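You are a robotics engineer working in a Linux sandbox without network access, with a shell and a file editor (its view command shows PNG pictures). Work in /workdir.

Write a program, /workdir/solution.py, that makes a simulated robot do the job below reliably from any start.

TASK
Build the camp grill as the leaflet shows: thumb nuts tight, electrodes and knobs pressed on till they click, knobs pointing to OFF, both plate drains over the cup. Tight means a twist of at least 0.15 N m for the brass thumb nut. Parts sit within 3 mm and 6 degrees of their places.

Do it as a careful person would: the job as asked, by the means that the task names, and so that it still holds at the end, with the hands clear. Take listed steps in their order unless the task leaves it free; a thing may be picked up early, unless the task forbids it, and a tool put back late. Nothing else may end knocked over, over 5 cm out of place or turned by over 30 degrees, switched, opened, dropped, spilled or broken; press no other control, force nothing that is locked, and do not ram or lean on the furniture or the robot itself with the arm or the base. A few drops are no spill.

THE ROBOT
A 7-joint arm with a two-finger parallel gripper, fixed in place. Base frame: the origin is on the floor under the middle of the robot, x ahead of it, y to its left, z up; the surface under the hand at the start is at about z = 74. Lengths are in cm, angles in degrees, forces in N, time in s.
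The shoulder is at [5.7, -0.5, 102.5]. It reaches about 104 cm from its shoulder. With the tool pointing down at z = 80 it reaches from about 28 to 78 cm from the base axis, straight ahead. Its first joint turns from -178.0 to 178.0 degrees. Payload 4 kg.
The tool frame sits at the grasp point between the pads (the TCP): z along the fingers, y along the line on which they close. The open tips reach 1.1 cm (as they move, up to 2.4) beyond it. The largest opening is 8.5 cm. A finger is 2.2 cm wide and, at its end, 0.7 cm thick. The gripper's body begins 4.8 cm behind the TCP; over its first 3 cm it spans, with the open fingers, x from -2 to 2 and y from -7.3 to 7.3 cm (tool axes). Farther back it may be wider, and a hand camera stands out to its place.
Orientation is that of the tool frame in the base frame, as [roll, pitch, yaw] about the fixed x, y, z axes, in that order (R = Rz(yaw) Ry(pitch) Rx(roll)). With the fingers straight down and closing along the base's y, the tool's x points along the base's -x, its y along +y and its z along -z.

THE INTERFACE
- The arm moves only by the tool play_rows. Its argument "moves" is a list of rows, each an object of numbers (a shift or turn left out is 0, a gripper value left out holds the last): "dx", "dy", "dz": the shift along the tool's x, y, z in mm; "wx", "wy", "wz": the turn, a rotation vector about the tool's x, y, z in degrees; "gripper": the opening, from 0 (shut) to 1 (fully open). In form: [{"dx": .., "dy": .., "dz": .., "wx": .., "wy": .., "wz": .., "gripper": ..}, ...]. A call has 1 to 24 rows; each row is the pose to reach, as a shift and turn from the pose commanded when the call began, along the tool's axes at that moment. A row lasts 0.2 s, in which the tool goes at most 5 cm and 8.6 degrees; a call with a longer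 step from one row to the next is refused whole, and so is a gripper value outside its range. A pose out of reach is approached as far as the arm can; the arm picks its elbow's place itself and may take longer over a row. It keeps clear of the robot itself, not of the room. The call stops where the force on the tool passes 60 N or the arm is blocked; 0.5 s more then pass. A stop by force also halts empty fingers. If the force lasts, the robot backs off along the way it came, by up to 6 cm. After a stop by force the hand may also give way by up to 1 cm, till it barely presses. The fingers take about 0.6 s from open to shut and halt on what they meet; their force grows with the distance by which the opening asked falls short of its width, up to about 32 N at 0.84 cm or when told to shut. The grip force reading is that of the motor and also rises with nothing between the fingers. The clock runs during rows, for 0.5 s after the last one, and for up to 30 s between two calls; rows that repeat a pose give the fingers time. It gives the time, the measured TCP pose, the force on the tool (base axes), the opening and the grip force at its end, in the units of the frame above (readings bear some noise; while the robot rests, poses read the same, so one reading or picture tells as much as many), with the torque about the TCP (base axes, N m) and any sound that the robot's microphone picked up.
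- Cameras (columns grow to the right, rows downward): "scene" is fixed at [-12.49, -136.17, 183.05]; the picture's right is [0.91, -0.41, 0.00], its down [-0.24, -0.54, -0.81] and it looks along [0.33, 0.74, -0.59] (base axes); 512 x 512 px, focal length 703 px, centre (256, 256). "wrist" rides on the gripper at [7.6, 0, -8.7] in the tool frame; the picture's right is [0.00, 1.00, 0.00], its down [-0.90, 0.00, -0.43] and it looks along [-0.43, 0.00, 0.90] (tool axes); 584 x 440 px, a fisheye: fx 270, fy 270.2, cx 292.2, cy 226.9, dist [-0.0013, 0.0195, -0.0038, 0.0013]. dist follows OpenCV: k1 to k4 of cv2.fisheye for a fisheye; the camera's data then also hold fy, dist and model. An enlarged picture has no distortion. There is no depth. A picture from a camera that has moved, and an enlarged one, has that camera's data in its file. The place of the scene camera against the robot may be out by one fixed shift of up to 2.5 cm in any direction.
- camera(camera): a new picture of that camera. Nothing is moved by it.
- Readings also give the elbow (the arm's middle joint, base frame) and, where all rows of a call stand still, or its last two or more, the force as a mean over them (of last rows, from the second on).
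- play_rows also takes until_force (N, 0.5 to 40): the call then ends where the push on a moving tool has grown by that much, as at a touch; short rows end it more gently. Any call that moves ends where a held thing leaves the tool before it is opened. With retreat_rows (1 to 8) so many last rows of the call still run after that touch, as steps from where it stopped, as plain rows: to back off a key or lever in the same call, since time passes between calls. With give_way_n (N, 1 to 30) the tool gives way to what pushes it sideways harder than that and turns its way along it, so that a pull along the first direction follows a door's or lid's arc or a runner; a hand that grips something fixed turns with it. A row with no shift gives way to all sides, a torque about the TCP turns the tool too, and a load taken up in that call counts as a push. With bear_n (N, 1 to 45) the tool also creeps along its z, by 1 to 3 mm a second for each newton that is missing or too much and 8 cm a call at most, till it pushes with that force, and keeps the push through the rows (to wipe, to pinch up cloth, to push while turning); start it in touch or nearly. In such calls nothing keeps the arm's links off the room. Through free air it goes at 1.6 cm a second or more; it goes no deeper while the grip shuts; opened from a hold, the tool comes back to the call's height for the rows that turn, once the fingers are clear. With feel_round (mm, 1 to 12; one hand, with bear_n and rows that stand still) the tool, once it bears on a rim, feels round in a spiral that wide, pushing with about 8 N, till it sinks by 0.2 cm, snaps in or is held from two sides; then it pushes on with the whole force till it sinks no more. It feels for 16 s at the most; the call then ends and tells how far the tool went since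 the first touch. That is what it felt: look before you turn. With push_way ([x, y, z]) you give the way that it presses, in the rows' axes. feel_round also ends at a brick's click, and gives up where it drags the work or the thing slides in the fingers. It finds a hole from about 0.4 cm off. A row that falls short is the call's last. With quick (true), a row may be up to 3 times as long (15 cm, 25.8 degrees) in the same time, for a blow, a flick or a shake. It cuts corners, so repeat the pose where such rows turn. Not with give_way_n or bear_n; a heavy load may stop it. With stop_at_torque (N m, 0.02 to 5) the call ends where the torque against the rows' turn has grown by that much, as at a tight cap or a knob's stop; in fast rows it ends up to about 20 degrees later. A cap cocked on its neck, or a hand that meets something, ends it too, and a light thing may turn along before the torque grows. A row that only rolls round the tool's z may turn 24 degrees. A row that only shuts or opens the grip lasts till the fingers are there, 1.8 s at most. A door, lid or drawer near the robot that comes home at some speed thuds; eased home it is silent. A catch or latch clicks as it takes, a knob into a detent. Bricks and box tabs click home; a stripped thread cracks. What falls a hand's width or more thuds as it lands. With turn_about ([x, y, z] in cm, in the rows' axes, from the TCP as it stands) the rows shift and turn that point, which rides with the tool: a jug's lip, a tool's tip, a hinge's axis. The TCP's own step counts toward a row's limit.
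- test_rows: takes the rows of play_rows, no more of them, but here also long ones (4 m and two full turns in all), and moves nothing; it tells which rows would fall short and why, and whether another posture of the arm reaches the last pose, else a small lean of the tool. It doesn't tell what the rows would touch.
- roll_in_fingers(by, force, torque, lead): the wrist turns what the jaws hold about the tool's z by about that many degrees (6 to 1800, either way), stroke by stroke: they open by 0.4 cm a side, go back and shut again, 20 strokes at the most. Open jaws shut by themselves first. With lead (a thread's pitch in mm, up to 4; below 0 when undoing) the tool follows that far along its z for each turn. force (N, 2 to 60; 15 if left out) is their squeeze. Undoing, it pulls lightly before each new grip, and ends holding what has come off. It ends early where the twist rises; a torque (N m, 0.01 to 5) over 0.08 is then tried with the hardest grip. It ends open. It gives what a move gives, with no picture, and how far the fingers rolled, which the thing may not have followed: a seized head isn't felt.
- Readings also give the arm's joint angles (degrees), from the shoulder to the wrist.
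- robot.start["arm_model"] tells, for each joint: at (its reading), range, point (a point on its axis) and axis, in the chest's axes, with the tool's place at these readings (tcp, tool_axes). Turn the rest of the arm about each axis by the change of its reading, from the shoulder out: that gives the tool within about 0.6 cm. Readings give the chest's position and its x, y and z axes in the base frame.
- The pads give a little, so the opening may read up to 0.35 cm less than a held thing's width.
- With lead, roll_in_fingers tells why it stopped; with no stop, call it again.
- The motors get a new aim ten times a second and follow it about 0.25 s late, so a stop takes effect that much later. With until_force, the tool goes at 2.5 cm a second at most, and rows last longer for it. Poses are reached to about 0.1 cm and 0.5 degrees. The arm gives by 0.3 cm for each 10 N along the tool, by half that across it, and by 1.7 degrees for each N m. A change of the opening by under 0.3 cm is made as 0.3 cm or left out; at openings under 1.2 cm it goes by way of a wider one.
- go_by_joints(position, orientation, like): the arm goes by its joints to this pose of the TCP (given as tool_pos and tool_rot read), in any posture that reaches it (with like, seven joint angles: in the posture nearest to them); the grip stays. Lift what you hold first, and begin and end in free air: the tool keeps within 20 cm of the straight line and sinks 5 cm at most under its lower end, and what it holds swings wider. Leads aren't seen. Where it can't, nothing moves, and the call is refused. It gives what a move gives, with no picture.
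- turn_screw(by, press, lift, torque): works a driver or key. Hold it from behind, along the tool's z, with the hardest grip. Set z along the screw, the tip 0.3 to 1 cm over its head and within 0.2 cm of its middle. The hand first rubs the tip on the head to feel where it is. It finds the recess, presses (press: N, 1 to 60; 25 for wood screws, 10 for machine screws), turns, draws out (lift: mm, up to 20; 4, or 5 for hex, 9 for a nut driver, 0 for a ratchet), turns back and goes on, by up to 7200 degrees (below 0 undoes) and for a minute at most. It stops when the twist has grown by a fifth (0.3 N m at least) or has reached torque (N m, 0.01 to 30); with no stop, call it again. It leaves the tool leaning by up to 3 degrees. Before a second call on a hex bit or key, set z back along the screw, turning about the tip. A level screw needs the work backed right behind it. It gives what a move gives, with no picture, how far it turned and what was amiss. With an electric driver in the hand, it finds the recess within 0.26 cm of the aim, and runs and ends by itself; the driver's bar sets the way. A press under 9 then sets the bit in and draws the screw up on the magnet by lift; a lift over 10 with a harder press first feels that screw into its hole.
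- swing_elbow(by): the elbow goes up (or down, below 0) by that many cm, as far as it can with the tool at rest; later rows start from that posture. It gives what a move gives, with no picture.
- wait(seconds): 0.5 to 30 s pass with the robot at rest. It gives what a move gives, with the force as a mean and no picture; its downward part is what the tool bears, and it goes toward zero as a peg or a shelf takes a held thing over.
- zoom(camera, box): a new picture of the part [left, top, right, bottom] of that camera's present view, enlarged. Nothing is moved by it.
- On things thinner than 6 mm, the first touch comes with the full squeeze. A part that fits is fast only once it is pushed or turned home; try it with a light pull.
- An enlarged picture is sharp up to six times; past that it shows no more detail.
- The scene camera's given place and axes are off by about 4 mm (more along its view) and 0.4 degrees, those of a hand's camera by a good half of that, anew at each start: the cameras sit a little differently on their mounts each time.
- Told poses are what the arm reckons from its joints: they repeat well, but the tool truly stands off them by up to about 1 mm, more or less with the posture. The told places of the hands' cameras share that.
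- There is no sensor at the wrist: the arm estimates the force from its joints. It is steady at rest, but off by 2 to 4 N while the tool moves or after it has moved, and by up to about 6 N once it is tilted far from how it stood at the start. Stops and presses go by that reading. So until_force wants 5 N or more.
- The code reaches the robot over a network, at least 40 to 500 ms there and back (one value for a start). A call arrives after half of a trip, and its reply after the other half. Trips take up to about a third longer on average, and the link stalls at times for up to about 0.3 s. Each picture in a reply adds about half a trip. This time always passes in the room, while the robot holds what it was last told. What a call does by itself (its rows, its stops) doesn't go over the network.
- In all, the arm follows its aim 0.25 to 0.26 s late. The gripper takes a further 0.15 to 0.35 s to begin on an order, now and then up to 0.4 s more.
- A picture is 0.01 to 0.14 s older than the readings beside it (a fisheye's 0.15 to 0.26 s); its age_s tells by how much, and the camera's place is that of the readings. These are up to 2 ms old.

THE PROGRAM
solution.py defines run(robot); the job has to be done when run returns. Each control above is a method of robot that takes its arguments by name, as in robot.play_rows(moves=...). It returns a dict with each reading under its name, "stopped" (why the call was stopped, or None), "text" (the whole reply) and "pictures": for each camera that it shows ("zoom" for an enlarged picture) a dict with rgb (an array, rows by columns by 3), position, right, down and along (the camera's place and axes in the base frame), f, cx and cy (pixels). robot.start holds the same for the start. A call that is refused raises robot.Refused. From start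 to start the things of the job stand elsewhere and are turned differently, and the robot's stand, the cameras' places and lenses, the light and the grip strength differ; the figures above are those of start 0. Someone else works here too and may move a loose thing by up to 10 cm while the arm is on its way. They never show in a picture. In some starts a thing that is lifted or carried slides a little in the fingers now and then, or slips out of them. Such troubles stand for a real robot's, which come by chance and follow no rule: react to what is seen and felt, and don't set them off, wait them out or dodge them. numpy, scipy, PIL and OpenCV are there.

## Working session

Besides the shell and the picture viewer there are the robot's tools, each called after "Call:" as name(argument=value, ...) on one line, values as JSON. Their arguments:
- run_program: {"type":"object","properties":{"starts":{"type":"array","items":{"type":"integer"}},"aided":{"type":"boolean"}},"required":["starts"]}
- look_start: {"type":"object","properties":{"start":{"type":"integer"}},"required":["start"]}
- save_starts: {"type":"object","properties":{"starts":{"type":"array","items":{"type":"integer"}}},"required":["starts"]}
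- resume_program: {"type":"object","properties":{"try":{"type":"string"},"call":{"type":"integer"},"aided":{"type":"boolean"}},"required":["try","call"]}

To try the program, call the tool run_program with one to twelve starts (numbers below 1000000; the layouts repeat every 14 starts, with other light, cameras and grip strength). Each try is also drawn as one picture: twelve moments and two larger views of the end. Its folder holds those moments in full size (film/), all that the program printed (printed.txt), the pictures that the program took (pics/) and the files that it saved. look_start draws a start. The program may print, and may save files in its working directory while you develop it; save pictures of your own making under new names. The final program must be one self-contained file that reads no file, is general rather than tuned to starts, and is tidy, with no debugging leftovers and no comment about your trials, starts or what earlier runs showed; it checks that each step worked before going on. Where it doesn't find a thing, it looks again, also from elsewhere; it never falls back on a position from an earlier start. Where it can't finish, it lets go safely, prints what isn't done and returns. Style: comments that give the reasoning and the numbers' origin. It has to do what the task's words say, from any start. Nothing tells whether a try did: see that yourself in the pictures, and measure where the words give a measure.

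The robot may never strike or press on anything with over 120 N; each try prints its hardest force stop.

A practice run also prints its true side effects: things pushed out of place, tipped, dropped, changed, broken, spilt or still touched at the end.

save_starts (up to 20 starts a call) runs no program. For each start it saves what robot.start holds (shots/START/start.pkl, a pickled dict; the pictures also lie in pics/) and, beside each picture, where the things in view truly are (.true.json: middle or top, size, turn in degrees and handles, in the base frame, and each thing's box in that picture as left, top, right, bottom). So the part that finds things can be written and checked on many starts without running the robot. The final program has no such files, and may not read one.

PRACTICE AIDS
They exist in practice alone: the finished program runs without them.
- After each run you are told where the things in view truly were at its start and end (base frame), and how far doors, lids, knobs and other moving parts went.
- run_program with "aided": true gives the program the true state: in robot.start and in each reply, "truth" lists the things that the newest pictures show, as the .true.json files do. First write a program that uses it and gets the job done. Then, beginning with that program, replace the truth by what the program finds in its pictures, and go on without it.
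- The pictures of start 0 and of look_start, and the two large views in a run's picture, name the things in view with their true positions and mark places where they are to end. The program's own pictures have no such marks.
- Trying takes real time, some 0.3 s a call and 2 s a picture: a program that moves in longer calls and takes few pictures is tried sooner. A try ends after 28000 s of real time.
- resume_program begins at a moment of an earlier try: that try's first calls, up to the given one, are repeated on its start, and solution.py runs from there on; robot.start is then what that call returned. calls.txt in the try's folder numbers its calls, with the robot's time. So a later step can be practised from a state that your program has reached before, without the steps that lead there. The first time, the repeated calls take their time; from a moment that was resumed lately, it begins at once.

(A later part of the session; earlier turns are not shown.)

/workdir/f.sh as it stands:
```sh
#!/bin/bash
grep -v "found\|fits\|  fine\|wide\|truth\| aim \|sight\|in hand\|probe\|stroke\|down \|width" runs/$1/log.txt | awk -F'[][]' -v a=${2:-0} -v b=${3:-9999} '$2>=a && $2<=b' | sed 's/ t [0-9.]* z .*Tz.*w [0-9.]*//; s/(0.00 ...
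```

```bash
cd /workdir && cat > vs.py <<'E'
import cv2,sys,numpy as np
ims=[cv2.imread('runs/038_start'+f+'.jpg' if f[0].isdigit() and f[2]=='/' else 'runs/'+f+'.jpg') for f in sys.argv[1:]]
w=max(a.shape[1] for a in ims); im=np.concatenate([np.pad(x,((0,0),(0,w-x.shape[1]),(0,0))) for x in ims])
k=min(1,1400/im.shape[0]); cv2.imwrite('pics/m.jpg',cv2.resize(im,None,fx=k,fy=k,interpolation=cv2.INTER_AREA))
E
python3 vs.py 18/s0060_close 18/s0614_close 22/s0139_wide 22/s0180_close; awk '{n=substr($1,2)+0; if(n>=131&&n<=215) print}' runs/038_start22/log.txt | grep -E "truth|found|wide" | awk '{k=$1$2; c[k]++; if(c[k]<3) print}' | cut -c1-120
```

```text
[139]   truth (((51.70 6.60 78.00) 0) ((48.20 18.80 75.00) 124)) cpu 11.08
[139] wide burner (46.53 14.32) 0.14 (48.33 19.37 74.92)
[139] wide burner (46.53 14.32) 0.13 (48.24 18.88 75.01)
[157] found burner (97.34 26.73) -3.43 0.12
[166]   truth (((51.70 6.60 78.00) 0) ((48.20 18.80 75.00) 124)) cpu 10.31
[166] wide burner (40.00 26.00) 0.19 (26.06 16.36 73.84)
[166] wide burner (40.00 26.00) 0.19 (48.27 19.27 74.96)
[174]   truth () cpu 4.46
[180]   truth () cpu 4.65
[192]   truth () cpu 5.55
[200]   truth (((48.20 18.80 75.00) 124)) cpu 12.00
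[200] wide burner (26.06 17.05) 0.22 (25.97 20.30 73.48)
[200] wide burner (26.06 17.05) 0.18 (25.96 20.43 73.36)
[206]   truth () cpu 5.39
[212]   truth () cpu 5.53
```

View /workdir/pics/m.jpg

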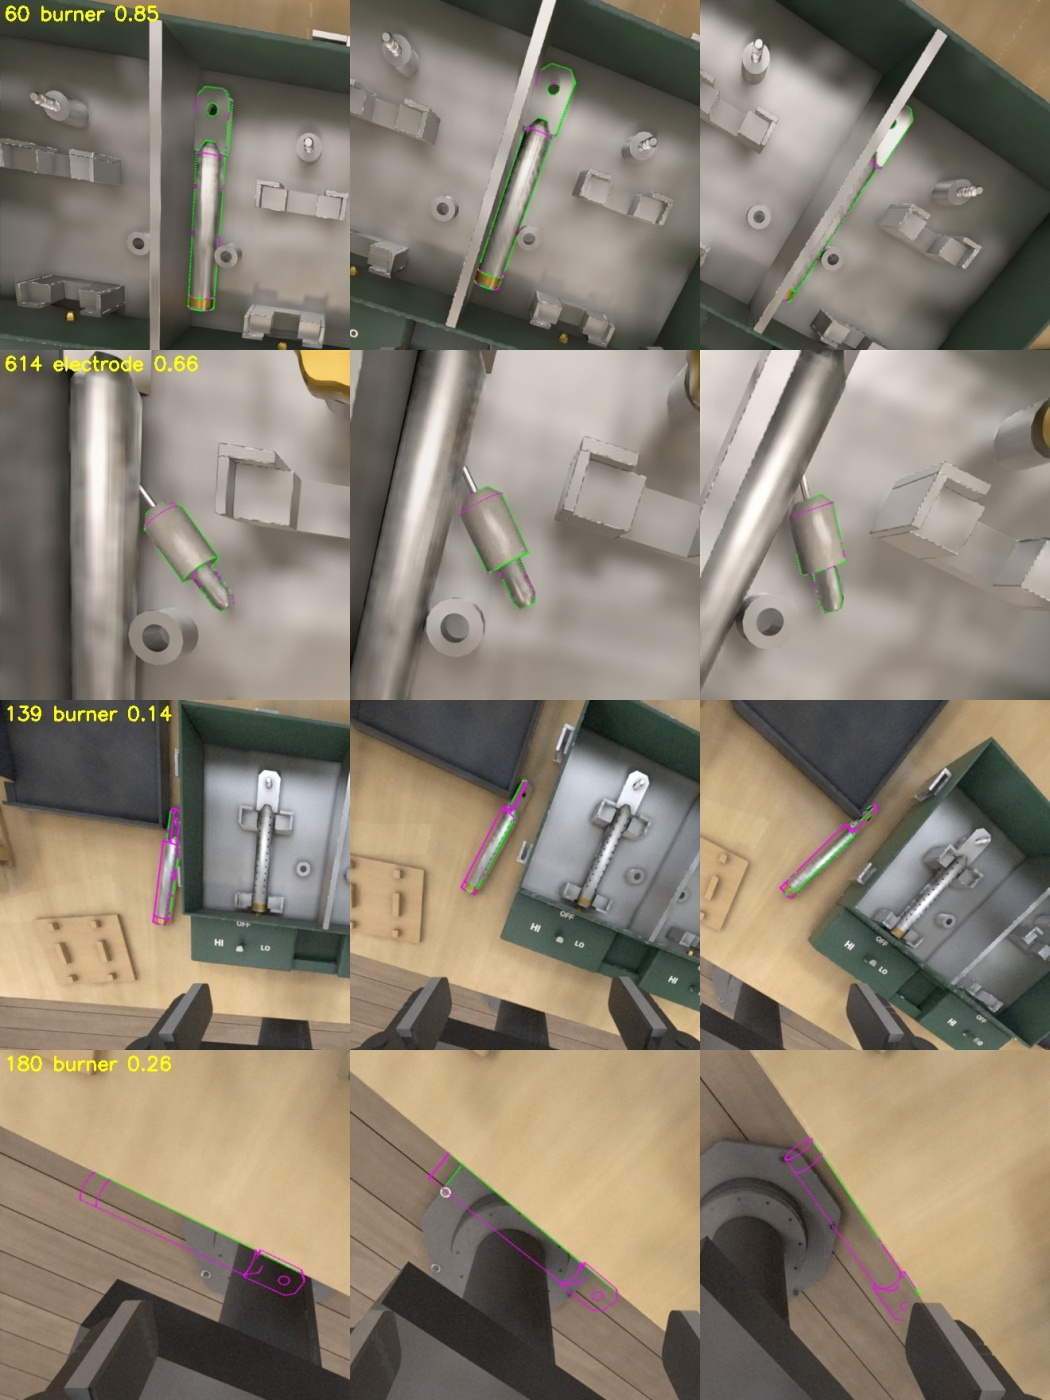

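```bash
cd /workdir && cat src/g_search.py; cat tsr.py tlast.py
```

```text
# ---------------------------------------------------------------- finding a fallen part, however it lies

def sphere(count):
    """Evenly spread directions, a golden angle apart."""
    z, turn = 1 - (2 * np.arange(count) + 1) / count, 2.39996 * np.arange(count)
    return np.c_[np.sqrt(1 - z * z) * np.cos(turn), np.sqrt(1 - z * z) * np.sin(turn), z]


def lattice(step, *halves):
    return step * np.array(list(itertools.product(*(np.arange(-round(half / step), round(half / step) + 1) for half in halves))))


ASPECTS, SLANTS, SAMPLES = sphere(300), 12, 48
CHANCE = 0.25  # the share of a wrong outline that happens to lie on edges
# Only its ports tell a burner's top from its underside.
PORT_SPOTS = np.array([apply(T, 0.02 * EZ) for T in PORTS])
CLOSE_SIGNS = {**SIGNS, 'burner': [('hole', PORT_SPOTS), ('~hole', PORT_SPOTS * (1, 1, -1))], 'electrode': []}


@functools.lru_cache(16)
def aspects(kind):
    """For each of the ASPECTS: some points on the edges that show from there, their tangents, and the edges' whole length."""
    shape, samples, lengths = SHAPES[kind], [], []
    for direction in ASPECTS:
        eye = shape.middle + direction * (14 + shape.radius)
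        index = shape.facing(eye)
        index = index[~shape.hides(shape.points[index], eye)]
        length = np.cumsum(shape.weights[index] * np.linalg.norm(np.cross(shape.tangents[index], direction), axis=1))
        samples.append(index[np.searchsorted(length, (np.arange(SAMPLES) + 0.5) / SAMPLES * length[-1])])
        lengths.append(length[-1] * shape.spacing)
    return (shape.points - shape.middle).astype(np.float32)[samples], shape.tangents.astype(np.float32)[samples], np.float32(lengths)


class Traces:
    """The edges of an enlarged picture that no known thing explains, with the distance to the nearest one of each slant."""

    def __init__(self, picture, world, kind):
        self.picture, self.kind = picture, kind
        gx, gy = picture.slopes
        rows, columns = np.indices(gx.shape[:2])
        # Grain and shadows are put down: an edge counts in full only next to the part's own colour.
        own = cv2.dilate(cv2.blur(picture.colours['brass' if kind == 'nut' else 'neutral'], (3, 3)), np.ones((7, 7)))
        weight = 20 * np.maximum(own, 0.4 * (kind != 'nut'))[..., None]
        self.found = cv2.Canny((gx * weight).astype(np.int16), (gy * weight).astype(np.int16), 20 * 1.6, 20 * 3.2, L2gradient=True) > 0
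        self.found &= world.on_table(picture.on_level(np.stack([columns, rows], -1), world.level), 4)
        for shape, T, _ in picture.blockers[:1] + [(thing.shape, thing.pose, 0) for thing in world.all('leaflet')]:
            self.found &= ~covered_by(picture, shape, T, 5)
        self.slant = SLANTS * (0.5 + np.arctan2(2 * (gx * gy).sum(2), (gx * gx - gy * gy).sum(2)) / (2 * np.pi))
        for thing in world.things:
            picture.blockers[1:] = [(other.shape, other.pose, -0.02) for other in world.things if other is not thing]
            self.found &= ~self.along(Edges(thing.shape, thing.pose, picture, 0, 9999), thing.shape.spacing, 0.2)
        picture.blockers[1:] = [(other.shape, other.pose, 0.03) for other in world.things]
        self.distance = np.array([cv2.distanceTransform((~self.found | (np.abs(wrap(self.slant - k, SLANTS)) > 1.3)).astype(np.uint8),
                                                        cv2.DIST_L2, 3) for k in range(SLANTS)])
        self.distance[:, [0, -1]] = self.distance[:, :, [0, -1]] = 999

    def along(self, edges, spacing, width, chosen=True):
        """A mask of the pixels that lie on a band along one of the chosen model edges and share its slant."""
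        bands, tangents = np.zeros((SLANTS, *self.slant.shape), np.uint8), edges.across[:, ::-1] * (-1, 1)
        ends = np.rint(edges.pixels[:, None] + 0.6 * spacing * edges.scale * np.stack([tangents, -tangents], 1)).astype(np.int32)
        slants = SLANTS * np.arctan2(tangents[:, 1], tangents[:, 0]) / np.pi
        for k, band in enumerate(bands):
            cv2.polylines(band, ends[chosen & (np.abs(wrap(slants - k, SLANTS)) < 2)], False, 1, int(2.5 + width * edges.scale))
        return np.take_along_axis(bands, np.rint(self.slant).astype(int)[None] % SLANTS, 0)[0] > 0

    def scale(self, points):
        return self.picture.focal[0] / apply(inv(self.picture.pose), points)[..., 2].clip(3)

    def amount(self, points, radius):
        """The length of the edges within a radius of each point."""
        total, scales = cv2.integral(self.found.astype(np.uint8)), self.scale(points)
        (x0, y0), (x1, y1) = ((self.picture.pixel(points) + s * scales[:, None] * radius).clip(0, self.found.shape[::-1]).astype(int).T
                              for s in (-1, 1))
        return (total[y1, x1] - total[y0, x1] - total[y1, x0] + total[y0, x0]) / scales

    def outlines(self, turns, middles):
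        """For many poses at once: the slants, rows and columns of points on the part's edges, and the length of those."""
        (points, tangents, lengths), picture = aspects(self.kind), self.picture
        axes = picture.pose[:3, :3]
        aspect = (((picture.eye - middles)[..., None, :] @ turns)[:, 0] @ ASPECTS.T).argmax(1)
        to_camera = np.float32(turns.transpose(0, 2, 1) @ axes)
        q, t = points[aspect] @ to_camera + np.float32((middles - picture.eye) @ axes)[..., None, :], tangents[aspect] @ to_camera
        u, v = (q[..., i] / q[..., 2].clip(1) for i in (0, 1))
        slants = np.rint(SLANTS / np.pi * np.arctan2(t[..., 1] - v * t[..., 2], t[..., 0] - u * t[..., 2])).astype(int) % SLANTS
        return slants, picture.centre[1] + picture.focal[1] * v, picture.centre[0] + picture.focal[0] * u, lengths[aspect]

    def match(self, turns, middles, blur):
        slants, *places, lengths = self.outlines(turns, middles)
        rows, columns = ((place + 0.5).clip(0, size - 1).astype(int) for place, size in zip(places, self.found.shape))
        return (np.maximum(0, 1 - self.distance[slants, rows, columns] / (1.5 + blur * self.scale(middles[:, None]))).mean(1) - CHANCE) * lengths

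    def match_round(self, turns, anchor, shifts, step):
        """The same for each turn at each of some shifts from an anchor; these are small enough to only slide the outline about."""
        cell = step * self.scale(anchor)
        moves = np.rint((self.picture.pixel(anchor + shifts) - self.picture.pixel(anchor)) / cell).astype(int).clip(-15, 15)
        half = np.abs(moves).max()
        rows, columns = (np.arange(0, size - 0.5, cell).round().astype(int) for size in self.found.shape)
        maps = (5.4 * (1 - self.distance[:, rows][:, :, columns] / (1.5 + 1.3 * cell))).clip(0).astype(np.uint8)  # 48 fives fit a byte
        windows = np.lib.stride_tricks.sliding_window_view(np.pad(maps, [(0, 0)] + [(2 * half + 1,) * 2] * 2), (2 * half + 1,) * 2, (1, 2))
        slants, *places, lengths = self.outlines(turns, anchor)
        rows, columns = ((place / cell + half + 1.5).clip(0, size - 1).astype(int) for place, size in zip(places, windows.shape[1:]))
        total = windows[slants, rows, columns].sum(1, dtype=np.uint8)[:, moves[:, 1] + half, moves[:, 0] + half]
        return (total / np.float32(5 * SAMPLES) - CHANCE) * lengths[:, None]

    def evidence(self, T):
        """The edges that the part explains in this pose, less a share of those that it lacks, against the usual length of its edges."""
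        shape = SHAPES[self.kind]
        edges = Edges(shape, T, self.picture, 0, 9999)
        explained = (self.found & self.along(edges, shape.spacing, 0.06, edges.support() > 0.35)).sum() / edges.scale
        return (explained - 0.3 * shape.spacing * edges.weights @ (1 - edges.support())) / aspects(self.kind)[2].mean()


def anchors(traces, relief, radius, spacing, middle, span):
    """The points of a lattice, on or just over the relief, round which the pictures show most unexplained edges."""
    points = np.array([(*(middle[:2] + xy), relief.level + z) for xy in lattice(spacing, span, span)
                       for z in np.arange(0.3 + 0.35 * spacing, 12, 0.7 * spacing)])
    disc = np.concatenate([circle(0, 0, 0, share * (radius + 0.35 * spacing), 12) for share in (0, 0.5, 1)])
    points = points[[relief.above(point + disc, 1.6) < min(radius, 6) + 0.35 * spacing for point in points]]
    amount = np.mean([np.sqrt(np.minimum(trace.amount(points, radius + 0.3 * spacing) / radius, 12)) for trace in traces], axis=0)
    best = np.argsort(-amount)[:60]
    return points[best[amount[best] > 1]]


def distinct(scores, turns, middles, radius, apart, most, share):
    """The best few of many poses that differ from each other; no one place gets more than a share of them."""
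    spots = middles[:, None] + turns.transpose(0, 2, 1)[:, 1:] * radius * [[0.4], [0.7]]
    free, chosen = np.ones(len(scores), bool), []
    while free.any() and len(chosen) < most:
        chosen.append(np.flatnonzero(free)[scores[free].argmax()])
        free &= np.linalg.norm(spots - spots[chosen[-1]], axis=2).max(1) > apart
        same_place = np.linalg.norm(middles - middles[chosen[-1]], axis=1) < 3
        if same_place[chosen].sum() >= share * most:
            free &= ~same_place
    return turns[chosen], middles[chosen]


def search(kind, pictures, world, middle, span, expected=None):
    """Things of a kind within `span` of a point, as (evidence, thing), the best first; an expected pose wins a close call.

    Turns 15 degrees apart are tried on a lattice about as coarse; the best are jiggled uphill with ever less blur, and then fitted.
    """
    shape, rng = SHAPES[kind], np.random.default_rng(0)
    traces = [Traces(picture, world, kind) for picture in coloured(pictures, world.wood)]
    step = min(0.14 * shape.radius, 1.0)
    spacing = min(11 * step, 7)
    shifts = lattice(step, spacing / 2, spacing / 2, 0.35 * spacing)
    turns = np.array([align(EZ, up) @ rot(EZ, spin) for up in sphere(170) for spin in np.arange(0, 360 / TWINS.get(kind, 1), 15)])
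    alike = np.reshape([thing.middle for thing in world.things if thing.kind.split()[-1] == kind.split()[-1]], (-1, 1, 3))

    def unlisted(points):
        return (np.linalg.norm(points - alike, axis=-1) > 1.3).all(0)

    tried, relief, share = [], world.relief(), 1 if span < 10 else 0.35
    for anchor in anchors(traces, relief, shape.radius, spacing, middle, span):
        scores = sum(trace.match_round(turns, anchor, shifts, step) for trace in traces)
        best = np.argsort(-scores.max(1))[:150]
        tried.append((scores[best].max(1), turns[best], anchor + shifts[scores[best].argmax(1)]))
    if not tried:
        return []
    scores, turns, middles = (np.concatenate(x) for x in zip(*tried))
    for size, count in ((1, 300), (0.6, 150), (0.35, 60), (0.2, 30), (0.1, 15)):
        turns, middles = distinct(np.where(unlisted(middles), scores, -99), turns, middles, shape.radius, 1.5 * step, count, share)
        for _ in range(4):
            jiggle = size * rng.normal(size=(len(turns), 20, 6)) * np.linspace(0, 1, 20)[:, None]
            turns = Rotation.from_rotvec(9 * jiggle[..., 3:].reshape(-1, 3), degrees=True).as_matrix() @ np.repeat(turns, 20, 0)
            middles = (middles[:, None] + 0.6 * step * jiggle[..., :3]).reshape(-1, 3)
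            scores = sum(trace.match(turns, middles, 1.3 * step * size) for trace in traces)
            best = scores.reshape(-1, 20).argmax(1) + np.arange(0, len(turns), 20)
            scores, turns, middles = scores[best], turns[best], middles[best]

    def weighed(R, place):
        thing = Thing(kind, fit(shape, pose(R, place - R @ shape.middle), pictures, np.diag([0.3 * step] * 3 + [3] * 3))[0])
        signs = signs_shown(thing, pictures, CLOSE_SIGNS) / 0.6 ** len(CLOSE_SIGNS.get(kind, ()))  # hidden signs count as 1
        afloat = ramp(relief.above(apply(thing.pose, thing_cloud(kind)), 0.8), 1.5, 3)  # a stand that is not on the maps is lower
        return np.mean([trace.evidence(thing.pose) for trace in traces]) * np.sqrt(signs) * (1 - afloat), thing

    found = [weighed(*guess) for guess in zip(*distinct(scores, turns, middles, shape.radius, 2 * step, 8, share))]
    # Most parts look much the same after a half turn about one of their axes.
    best = max(found, key=lambda x: x[0])[1]
    found += [weighed(best.pose[:3, :3] @ rot(axis, 180), best.middle) for axis in np.eye(3)]
    if expected is not None:
        evidence, thing = weighed(expected[:3, :3], apply(expected, shape.middle))
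        found.append((1.15 * evidence, thing))
    return sorted((x for x in found if unlisted(x[1].middle).all()), key=lambda x: -x[0])
# replay searches of a run: tsr.py run n1 n2 ...
from drops import *
import time
def stream(f):
    with open(f,'rb') as h:
        while True:
            try: yield pickle.load(h)
            except EOFError: return
def scene(rec):
    n,kind,middle,span,a,things,level,wood,table,bare,plain,pics,res,truth=rec
    w=World.__new__(World); w.level=level; w.wood=wood; w.table=table; w.bare=bare; w.plain=plain; w.misses=[]; w.lost={}
    w.things=[]
    for k,T,placed in things: t=Thing(k,T); t.placed=placed; w.things.append(t)
    w.box=w.things[0]
    return w,[unpack(p) for p in pics]
def record(run,n): return next(r for r in stream(f'/workdir/runs/{run}/searches.pkl') if r[0]==n)
if __name__=='__main__':
    want=[int(x) for x in sys.argv[2:]]
    for rec in stream(f'/workdir/runs/{sys.argv[1]}/searches.pkl'):
        n,kind,middle,span,a=rec[:5]
        if not want: print(n,kind,span,[round(s,2) for s,_ in rec[12][:2]],end='; '); continue
        if n not in want: continue
        w,pics=scene(rec); t0=time.time(); f=search(kind,pics,w,middle,span,*a)
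        print(n,kind,span,'%.0fs'%(time.time()-t0),'truth',[(np.round(t['centre'],1).tolist(),t.get('tilt')) for t in rec[13] if kind.split()[0] in t['name']])
        for s,t in f[:6]: print('   %.2f'%s,t.middle.round(1),round(angle(t.pose[:3,2],EZ)))
from tw import *
def records(run):
    f=open(f'runs/{run}/searches.pkl','rb'); out=[]
    while True:
        try: out.append(pickle.load(f))
        except EOFError: return out
def world_at(run,n):
    r=[r for r in records(run) if r[0]==n][-1]; L=int(run.split('start')[1])%14; W,m=world_L(L)
    W.things=[]
    for k,T,pl in r[5]:
        t=Thing(k,T); t.placed=pl; W.things.append(t)
    W.box=W.things[0]; W.level=r[6]; W.edge[2,3]=r[6]; W.table,W.bare,W.plain=r[8:11]
    th=Thing(r[1],r[12][0][1]); th.fallen=True; W.things.append(th)
    return W,m,th
```

```bash
cd /workdir && grep -E "cradle" runs/038_start17/log.txt | cut -c1-120; W=175 ./f.sh 038_start17 28 130 | grep -v -E "landed|check"; W=175 ./f.sh 038_start17 1020 1257 | grep -v -E "landed|check"
```

```text
[27] found cradle (36.28 55.14) 172.75 0.05
[76] cradle (((36.39 55.03) 0.63) ((31.42 55.65) 0.20))
[28] == burners on their studs 2
[28] take burner (4) (53.23 31.02 76.77 -4.26 9.27 22.75) -> (22.48 41.42 79.91 5.09 10.87 -25.11)
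[30] inspect burner (0.00 0.07 0.01) (-1.76 0.45 -0.02) 0.79
[38] DROP 16 23 (41.91 17.76 85.91)
[38] TROUBLE practice drop  
[52] examine burner 1.35 (44.19 18.76 77.74) (-0.01 0.02 -0.01) tilt 13.03
[58] examine burner 1.35 (44.17 18.76 77.72) (-0.01 0.00 -0.02) tilt 12.78
[58] take fallen burner Grasp 1.80 (26.35 41.76 80.15 -4.36 -0.23 3.39) -> (22.96 40.68 80.16 -5.19 -10.82 -25.60) tilt 0.00
[74] == burners on their studs 1
[74] take burner (20) (63.03 61.38 77.16 1.21 3.06 20.43) -> (39.01 49.62 79.74 0.00 0.00 138.35)
[76] inspect burner (0.12 -0.04 0.07) (2.73 1.30 -0.57) 0.78
[76] cradle (((36.39 55.03) 0.63) ((31.42 55.65) 0.20))
[85] DROP 21 26 (44.50 31.25 85.79)
[85] TROUBLE practice drop  
[100] examine burner 1.57 (45.03 33.46 79.63) (0.05 0.01 -0.01) tilt 11.43
[106] examine burner 1.50 (45.02 33.45 79.68) (-0.01 -0.01 0.04) tilt 11.61
[106] take fallen burner Grasp 1.80 (41.54 51.20 81.48 -5.00 10.48 -51.90) -> (39.01 49.62 79.74 0.00 0.00 -41.65) tilt 0.00
[122] == thumb nuts tight 2
[122] take nut (0) (9.68 58.09 77.32 0.00 0.00 -7.59) -> (34.29 54.89 81.52 0.00 0.00 -6.93)
[124] inspect nut (0.02 -0.04 0.00) (0.00 0.00 -1.15) 0.50
[1024] examine back guard 0.88 (23.16 44.75 74.11) (-0.22 -0.23 0.11) tilt 89.28
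[1024] take fallen back guard Grasp 0.30 (74.07 45.36 74.16 -76.13 -46.86 32.12) -> (26.25 55.30 86.58 -13.13 7.25 61.11) tilt 0.00
[1043] == wind guards in their clips 2
[1043] take side guard (2) (71.27 73.66 83.18 -10.24 -10.96 136.94) -> (10.24 41.35 86.58 3.34 14.62 -12.88)
[1048] inspect side guard (-0.05 -0.36 0.01) (-3.57 -1.92 -0.86) 0.66
[1057] DROP 18 42 (48.54 40.60 94.55)
[1057] TROUBLE practice drop  
[1071] examine side guard 0.80 (40.26 49.53 74.15) (-0.03 0.03 -0.07) tilt 89.08
[1077] examine side guard 0.66 (40.18 49.50 74.15) (-0.08 -0.03 -0.00) tilt 93.39
[1081] drawn 0.00 (53.21 61.81 76.96 0.00 0.00 2.15) (12.00 0.00 0.00) 0 got (11.91 0.23 -0.03) (0.30 -0.09 0.00)  
[1088] examine side guard 0.96 (52.17 49.72 74.15) (6.03 0.10 0.02) tilt 89.70
[1092] drawn 8.53 (46.78 69.00 75.34 0.00 0.00 -18.68) (-12.64 -4.49 0.00) (0.00 0.00 71.87) got (-12.30 -4.33 -0.10) (-0.04 -1.05 71.80)  
[1093] TROUBLE the arm was stopped on its way: stopped in row 3: the held thing left the tool; the commanded pose is now the measured one  S
[1101] examine side guard 1.15 (40.98 44.95 74.07) (-0.25 0.15 0.03) tilt 89.29
[1105] drawn 8.53 (52.96 57.79 75.34 0.00 0.00 46.29) (-16.56 -3.23 0.00) (0.00 0.00 -59.27) got (-16.58 -2.92 -0.06) (0.53 -0.09 -59.00)  
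[1112] examine side guard 0.96 (23.34 42.07 74.09) (0.04 -0.40 0.09) tilt 89.78
[1116] drawn 8.53 (66.92 46.59 75.34 0.00 0.00 -25.77) (0.24 -8.03 0.00) (0.00 0.00 -31.17) got (0.29 -7.75 -0.04) (0.41 0.08 -30.80)  
[1123] examine side guard 1.14 (23.31 35.03 74.11) (-0.01 0.10 0.07) tilt 89.47
[1123] take fallen side guard Grasp 0.30 (70.61 37.62 74.15 -86.00 -25.13 16.84) -> (10.24 41.35 86.58 3.34 14.62 -12.88) tilt 0.00
[1143] == wind guards in their clips 1
[1143] take side guard (3) (73.97 75.10 83.20 -21.49 -20.93 -45.75) -> (46.31 54.82 86.60 -22.62 -19.70 -48.94)
[1148] inspect side guard (0.01 -0.35 0.01) (-3.83 -2.05 -0.67) 0.85
[1156] DROP 13 21 (42.21 46.73 91.36)
[1156] TROUBLE practice drop  
[1170] examine side guard 0.90 (38.52 48.41 74.09) (0.03 0.01 -0.00) tilt 89.68
[1176] examine side guard 0.91 (38.53 48.42 74.08) (0.01 0.01 -0.01) tilt 89.68
[1180] drawn 0.00 (54.48 56.03 76.72 0.00 0.00 1.61) (10.39 6.00 0.00) 0 got (10.33 6.16 -0.03) (0.17 -0.11 0.10)  
[1187] examine side guard 1.06 (48.80 54.51 74.01) (5.11 3.00 -0.06) tilt 88.91
[1191] drawn 8.53 (52.63 70.04 75.34 0.00 0.00 52.62) (-14.98 -9.86 0.00) (0.00 0.00 -25.27) got (-14.67 -9.79 -0.12) (-0.34 -1.43 -25.00)  
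[1192] TROUBLE the arm was stopped on its way: stopped in row 4: the held thing left the tool; the commanded pose is now the measured one  S
[1200] examine side guard 0.87 (33.86 44.56 74.11) (0.24 -0.14 0.21) tilt 89.00
[1204] drawn 8.53 (58.48 53.66 75.34 0.00 0.00 23.19) (-9.81 -2.85 0.00) (0.00 0.00 -41.69) got (-9.79 -2.48 -0.03) (0.51 0.07 -41.70)  
[1211] examine side guard 0.91 (23.31 42.16 74.10) (0.00 -0.34 0.02) tilt 89.13
[1215] drawn 8.53 (66.98 46.65 75.34 0.00 0.00 -26.37) (0.26 -0.60 0.00) (0.00 0.00 -30.63) got (0.38 -0.68 -0.02) (0.04 -0.09 -30.50)  
[1222] examine side guard 1.10 (23.40 41.94 74.12) (0.01 -0.13 0.04) tilt 89.32
[1222] take fallen side guard Grasp 0.30 (73.42 44.06 74.16 -86.20 -23.73 15.82) -> (43.08 57.74 86.58 10.74 10.47 -45.72) tilt 0.00
[1247] inspect rack (-0.14 -0.21 0.00) (0.00 0.00 -0.45) 0.67
[1252] slid 0.06  
[1256] inspect rack (0.11 -0.07 0.00) (0.00 0.00 0.12) 0.69
```

```bash
cd /workdir && wc -l src/*.py && ls
```

```text
   417 src/a_geometry.py
   159 src/b_shapes.py
   176 src/c_arm.py
   318 src/d_finder.py
   196 src/e_world.py
   193 src/f_plans.py
   186 src/g_search.py
   208 src/h_fallen.py
   667 src/i_job.py
    17 src/z_run.py
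  2537 total
W0.pkl
W1.pkl
W10.pkl
W11.pkl
W12.pkl
W13.pkl
W2.pkl
W3.pkl
W4.pkl
W5.pkl
W6.pkl
W7.pkl
W8.pkl
W9.pkl
__pycache__
anom.py
base.py
box_fit.pkl
build.py
cal14.pkl
dev.py
drops.py
e1.py
e2.py
e3.py
e4.py
e5.py
e6.py
edit.py
f.sh
fixed.pkl
harness.py
lg.sh
mbox.py
mont.py
mparts.py
o1.txt
o2.txt
old_kin.py
pics
probe1.py
probe2.py
probe3.py
probe4.py
probe5.py
probe6.py
probe7.py
probe8.py
probe_drop.py
probe_part.py
runs
shots
solution.py
src
src_v1
src_v2
src_v3
src_v4
src_v5
start0
t.py
t2.py
tfake.py
tfind.py
tfits.py
tlast.py
tmap.py
tplan.py
track.py
tri.py
tright.py
troute.py
tsearch.py
tsight.py
tsr.py
tsurv.py
tsurv2.py
tsurv3.py
ttab.py
ttow.py
ttow2.py
tw.py
view.py
vs.py
world0.pkl
world1.pkl
world10.pkl
world11.pkl
world12.pkl
world13.pkl
world2.pkl
world3.pkl
world4.pkl
world5.pkl
world6.pkl
world7.pkl
world8.pkl
world9.pkl
```

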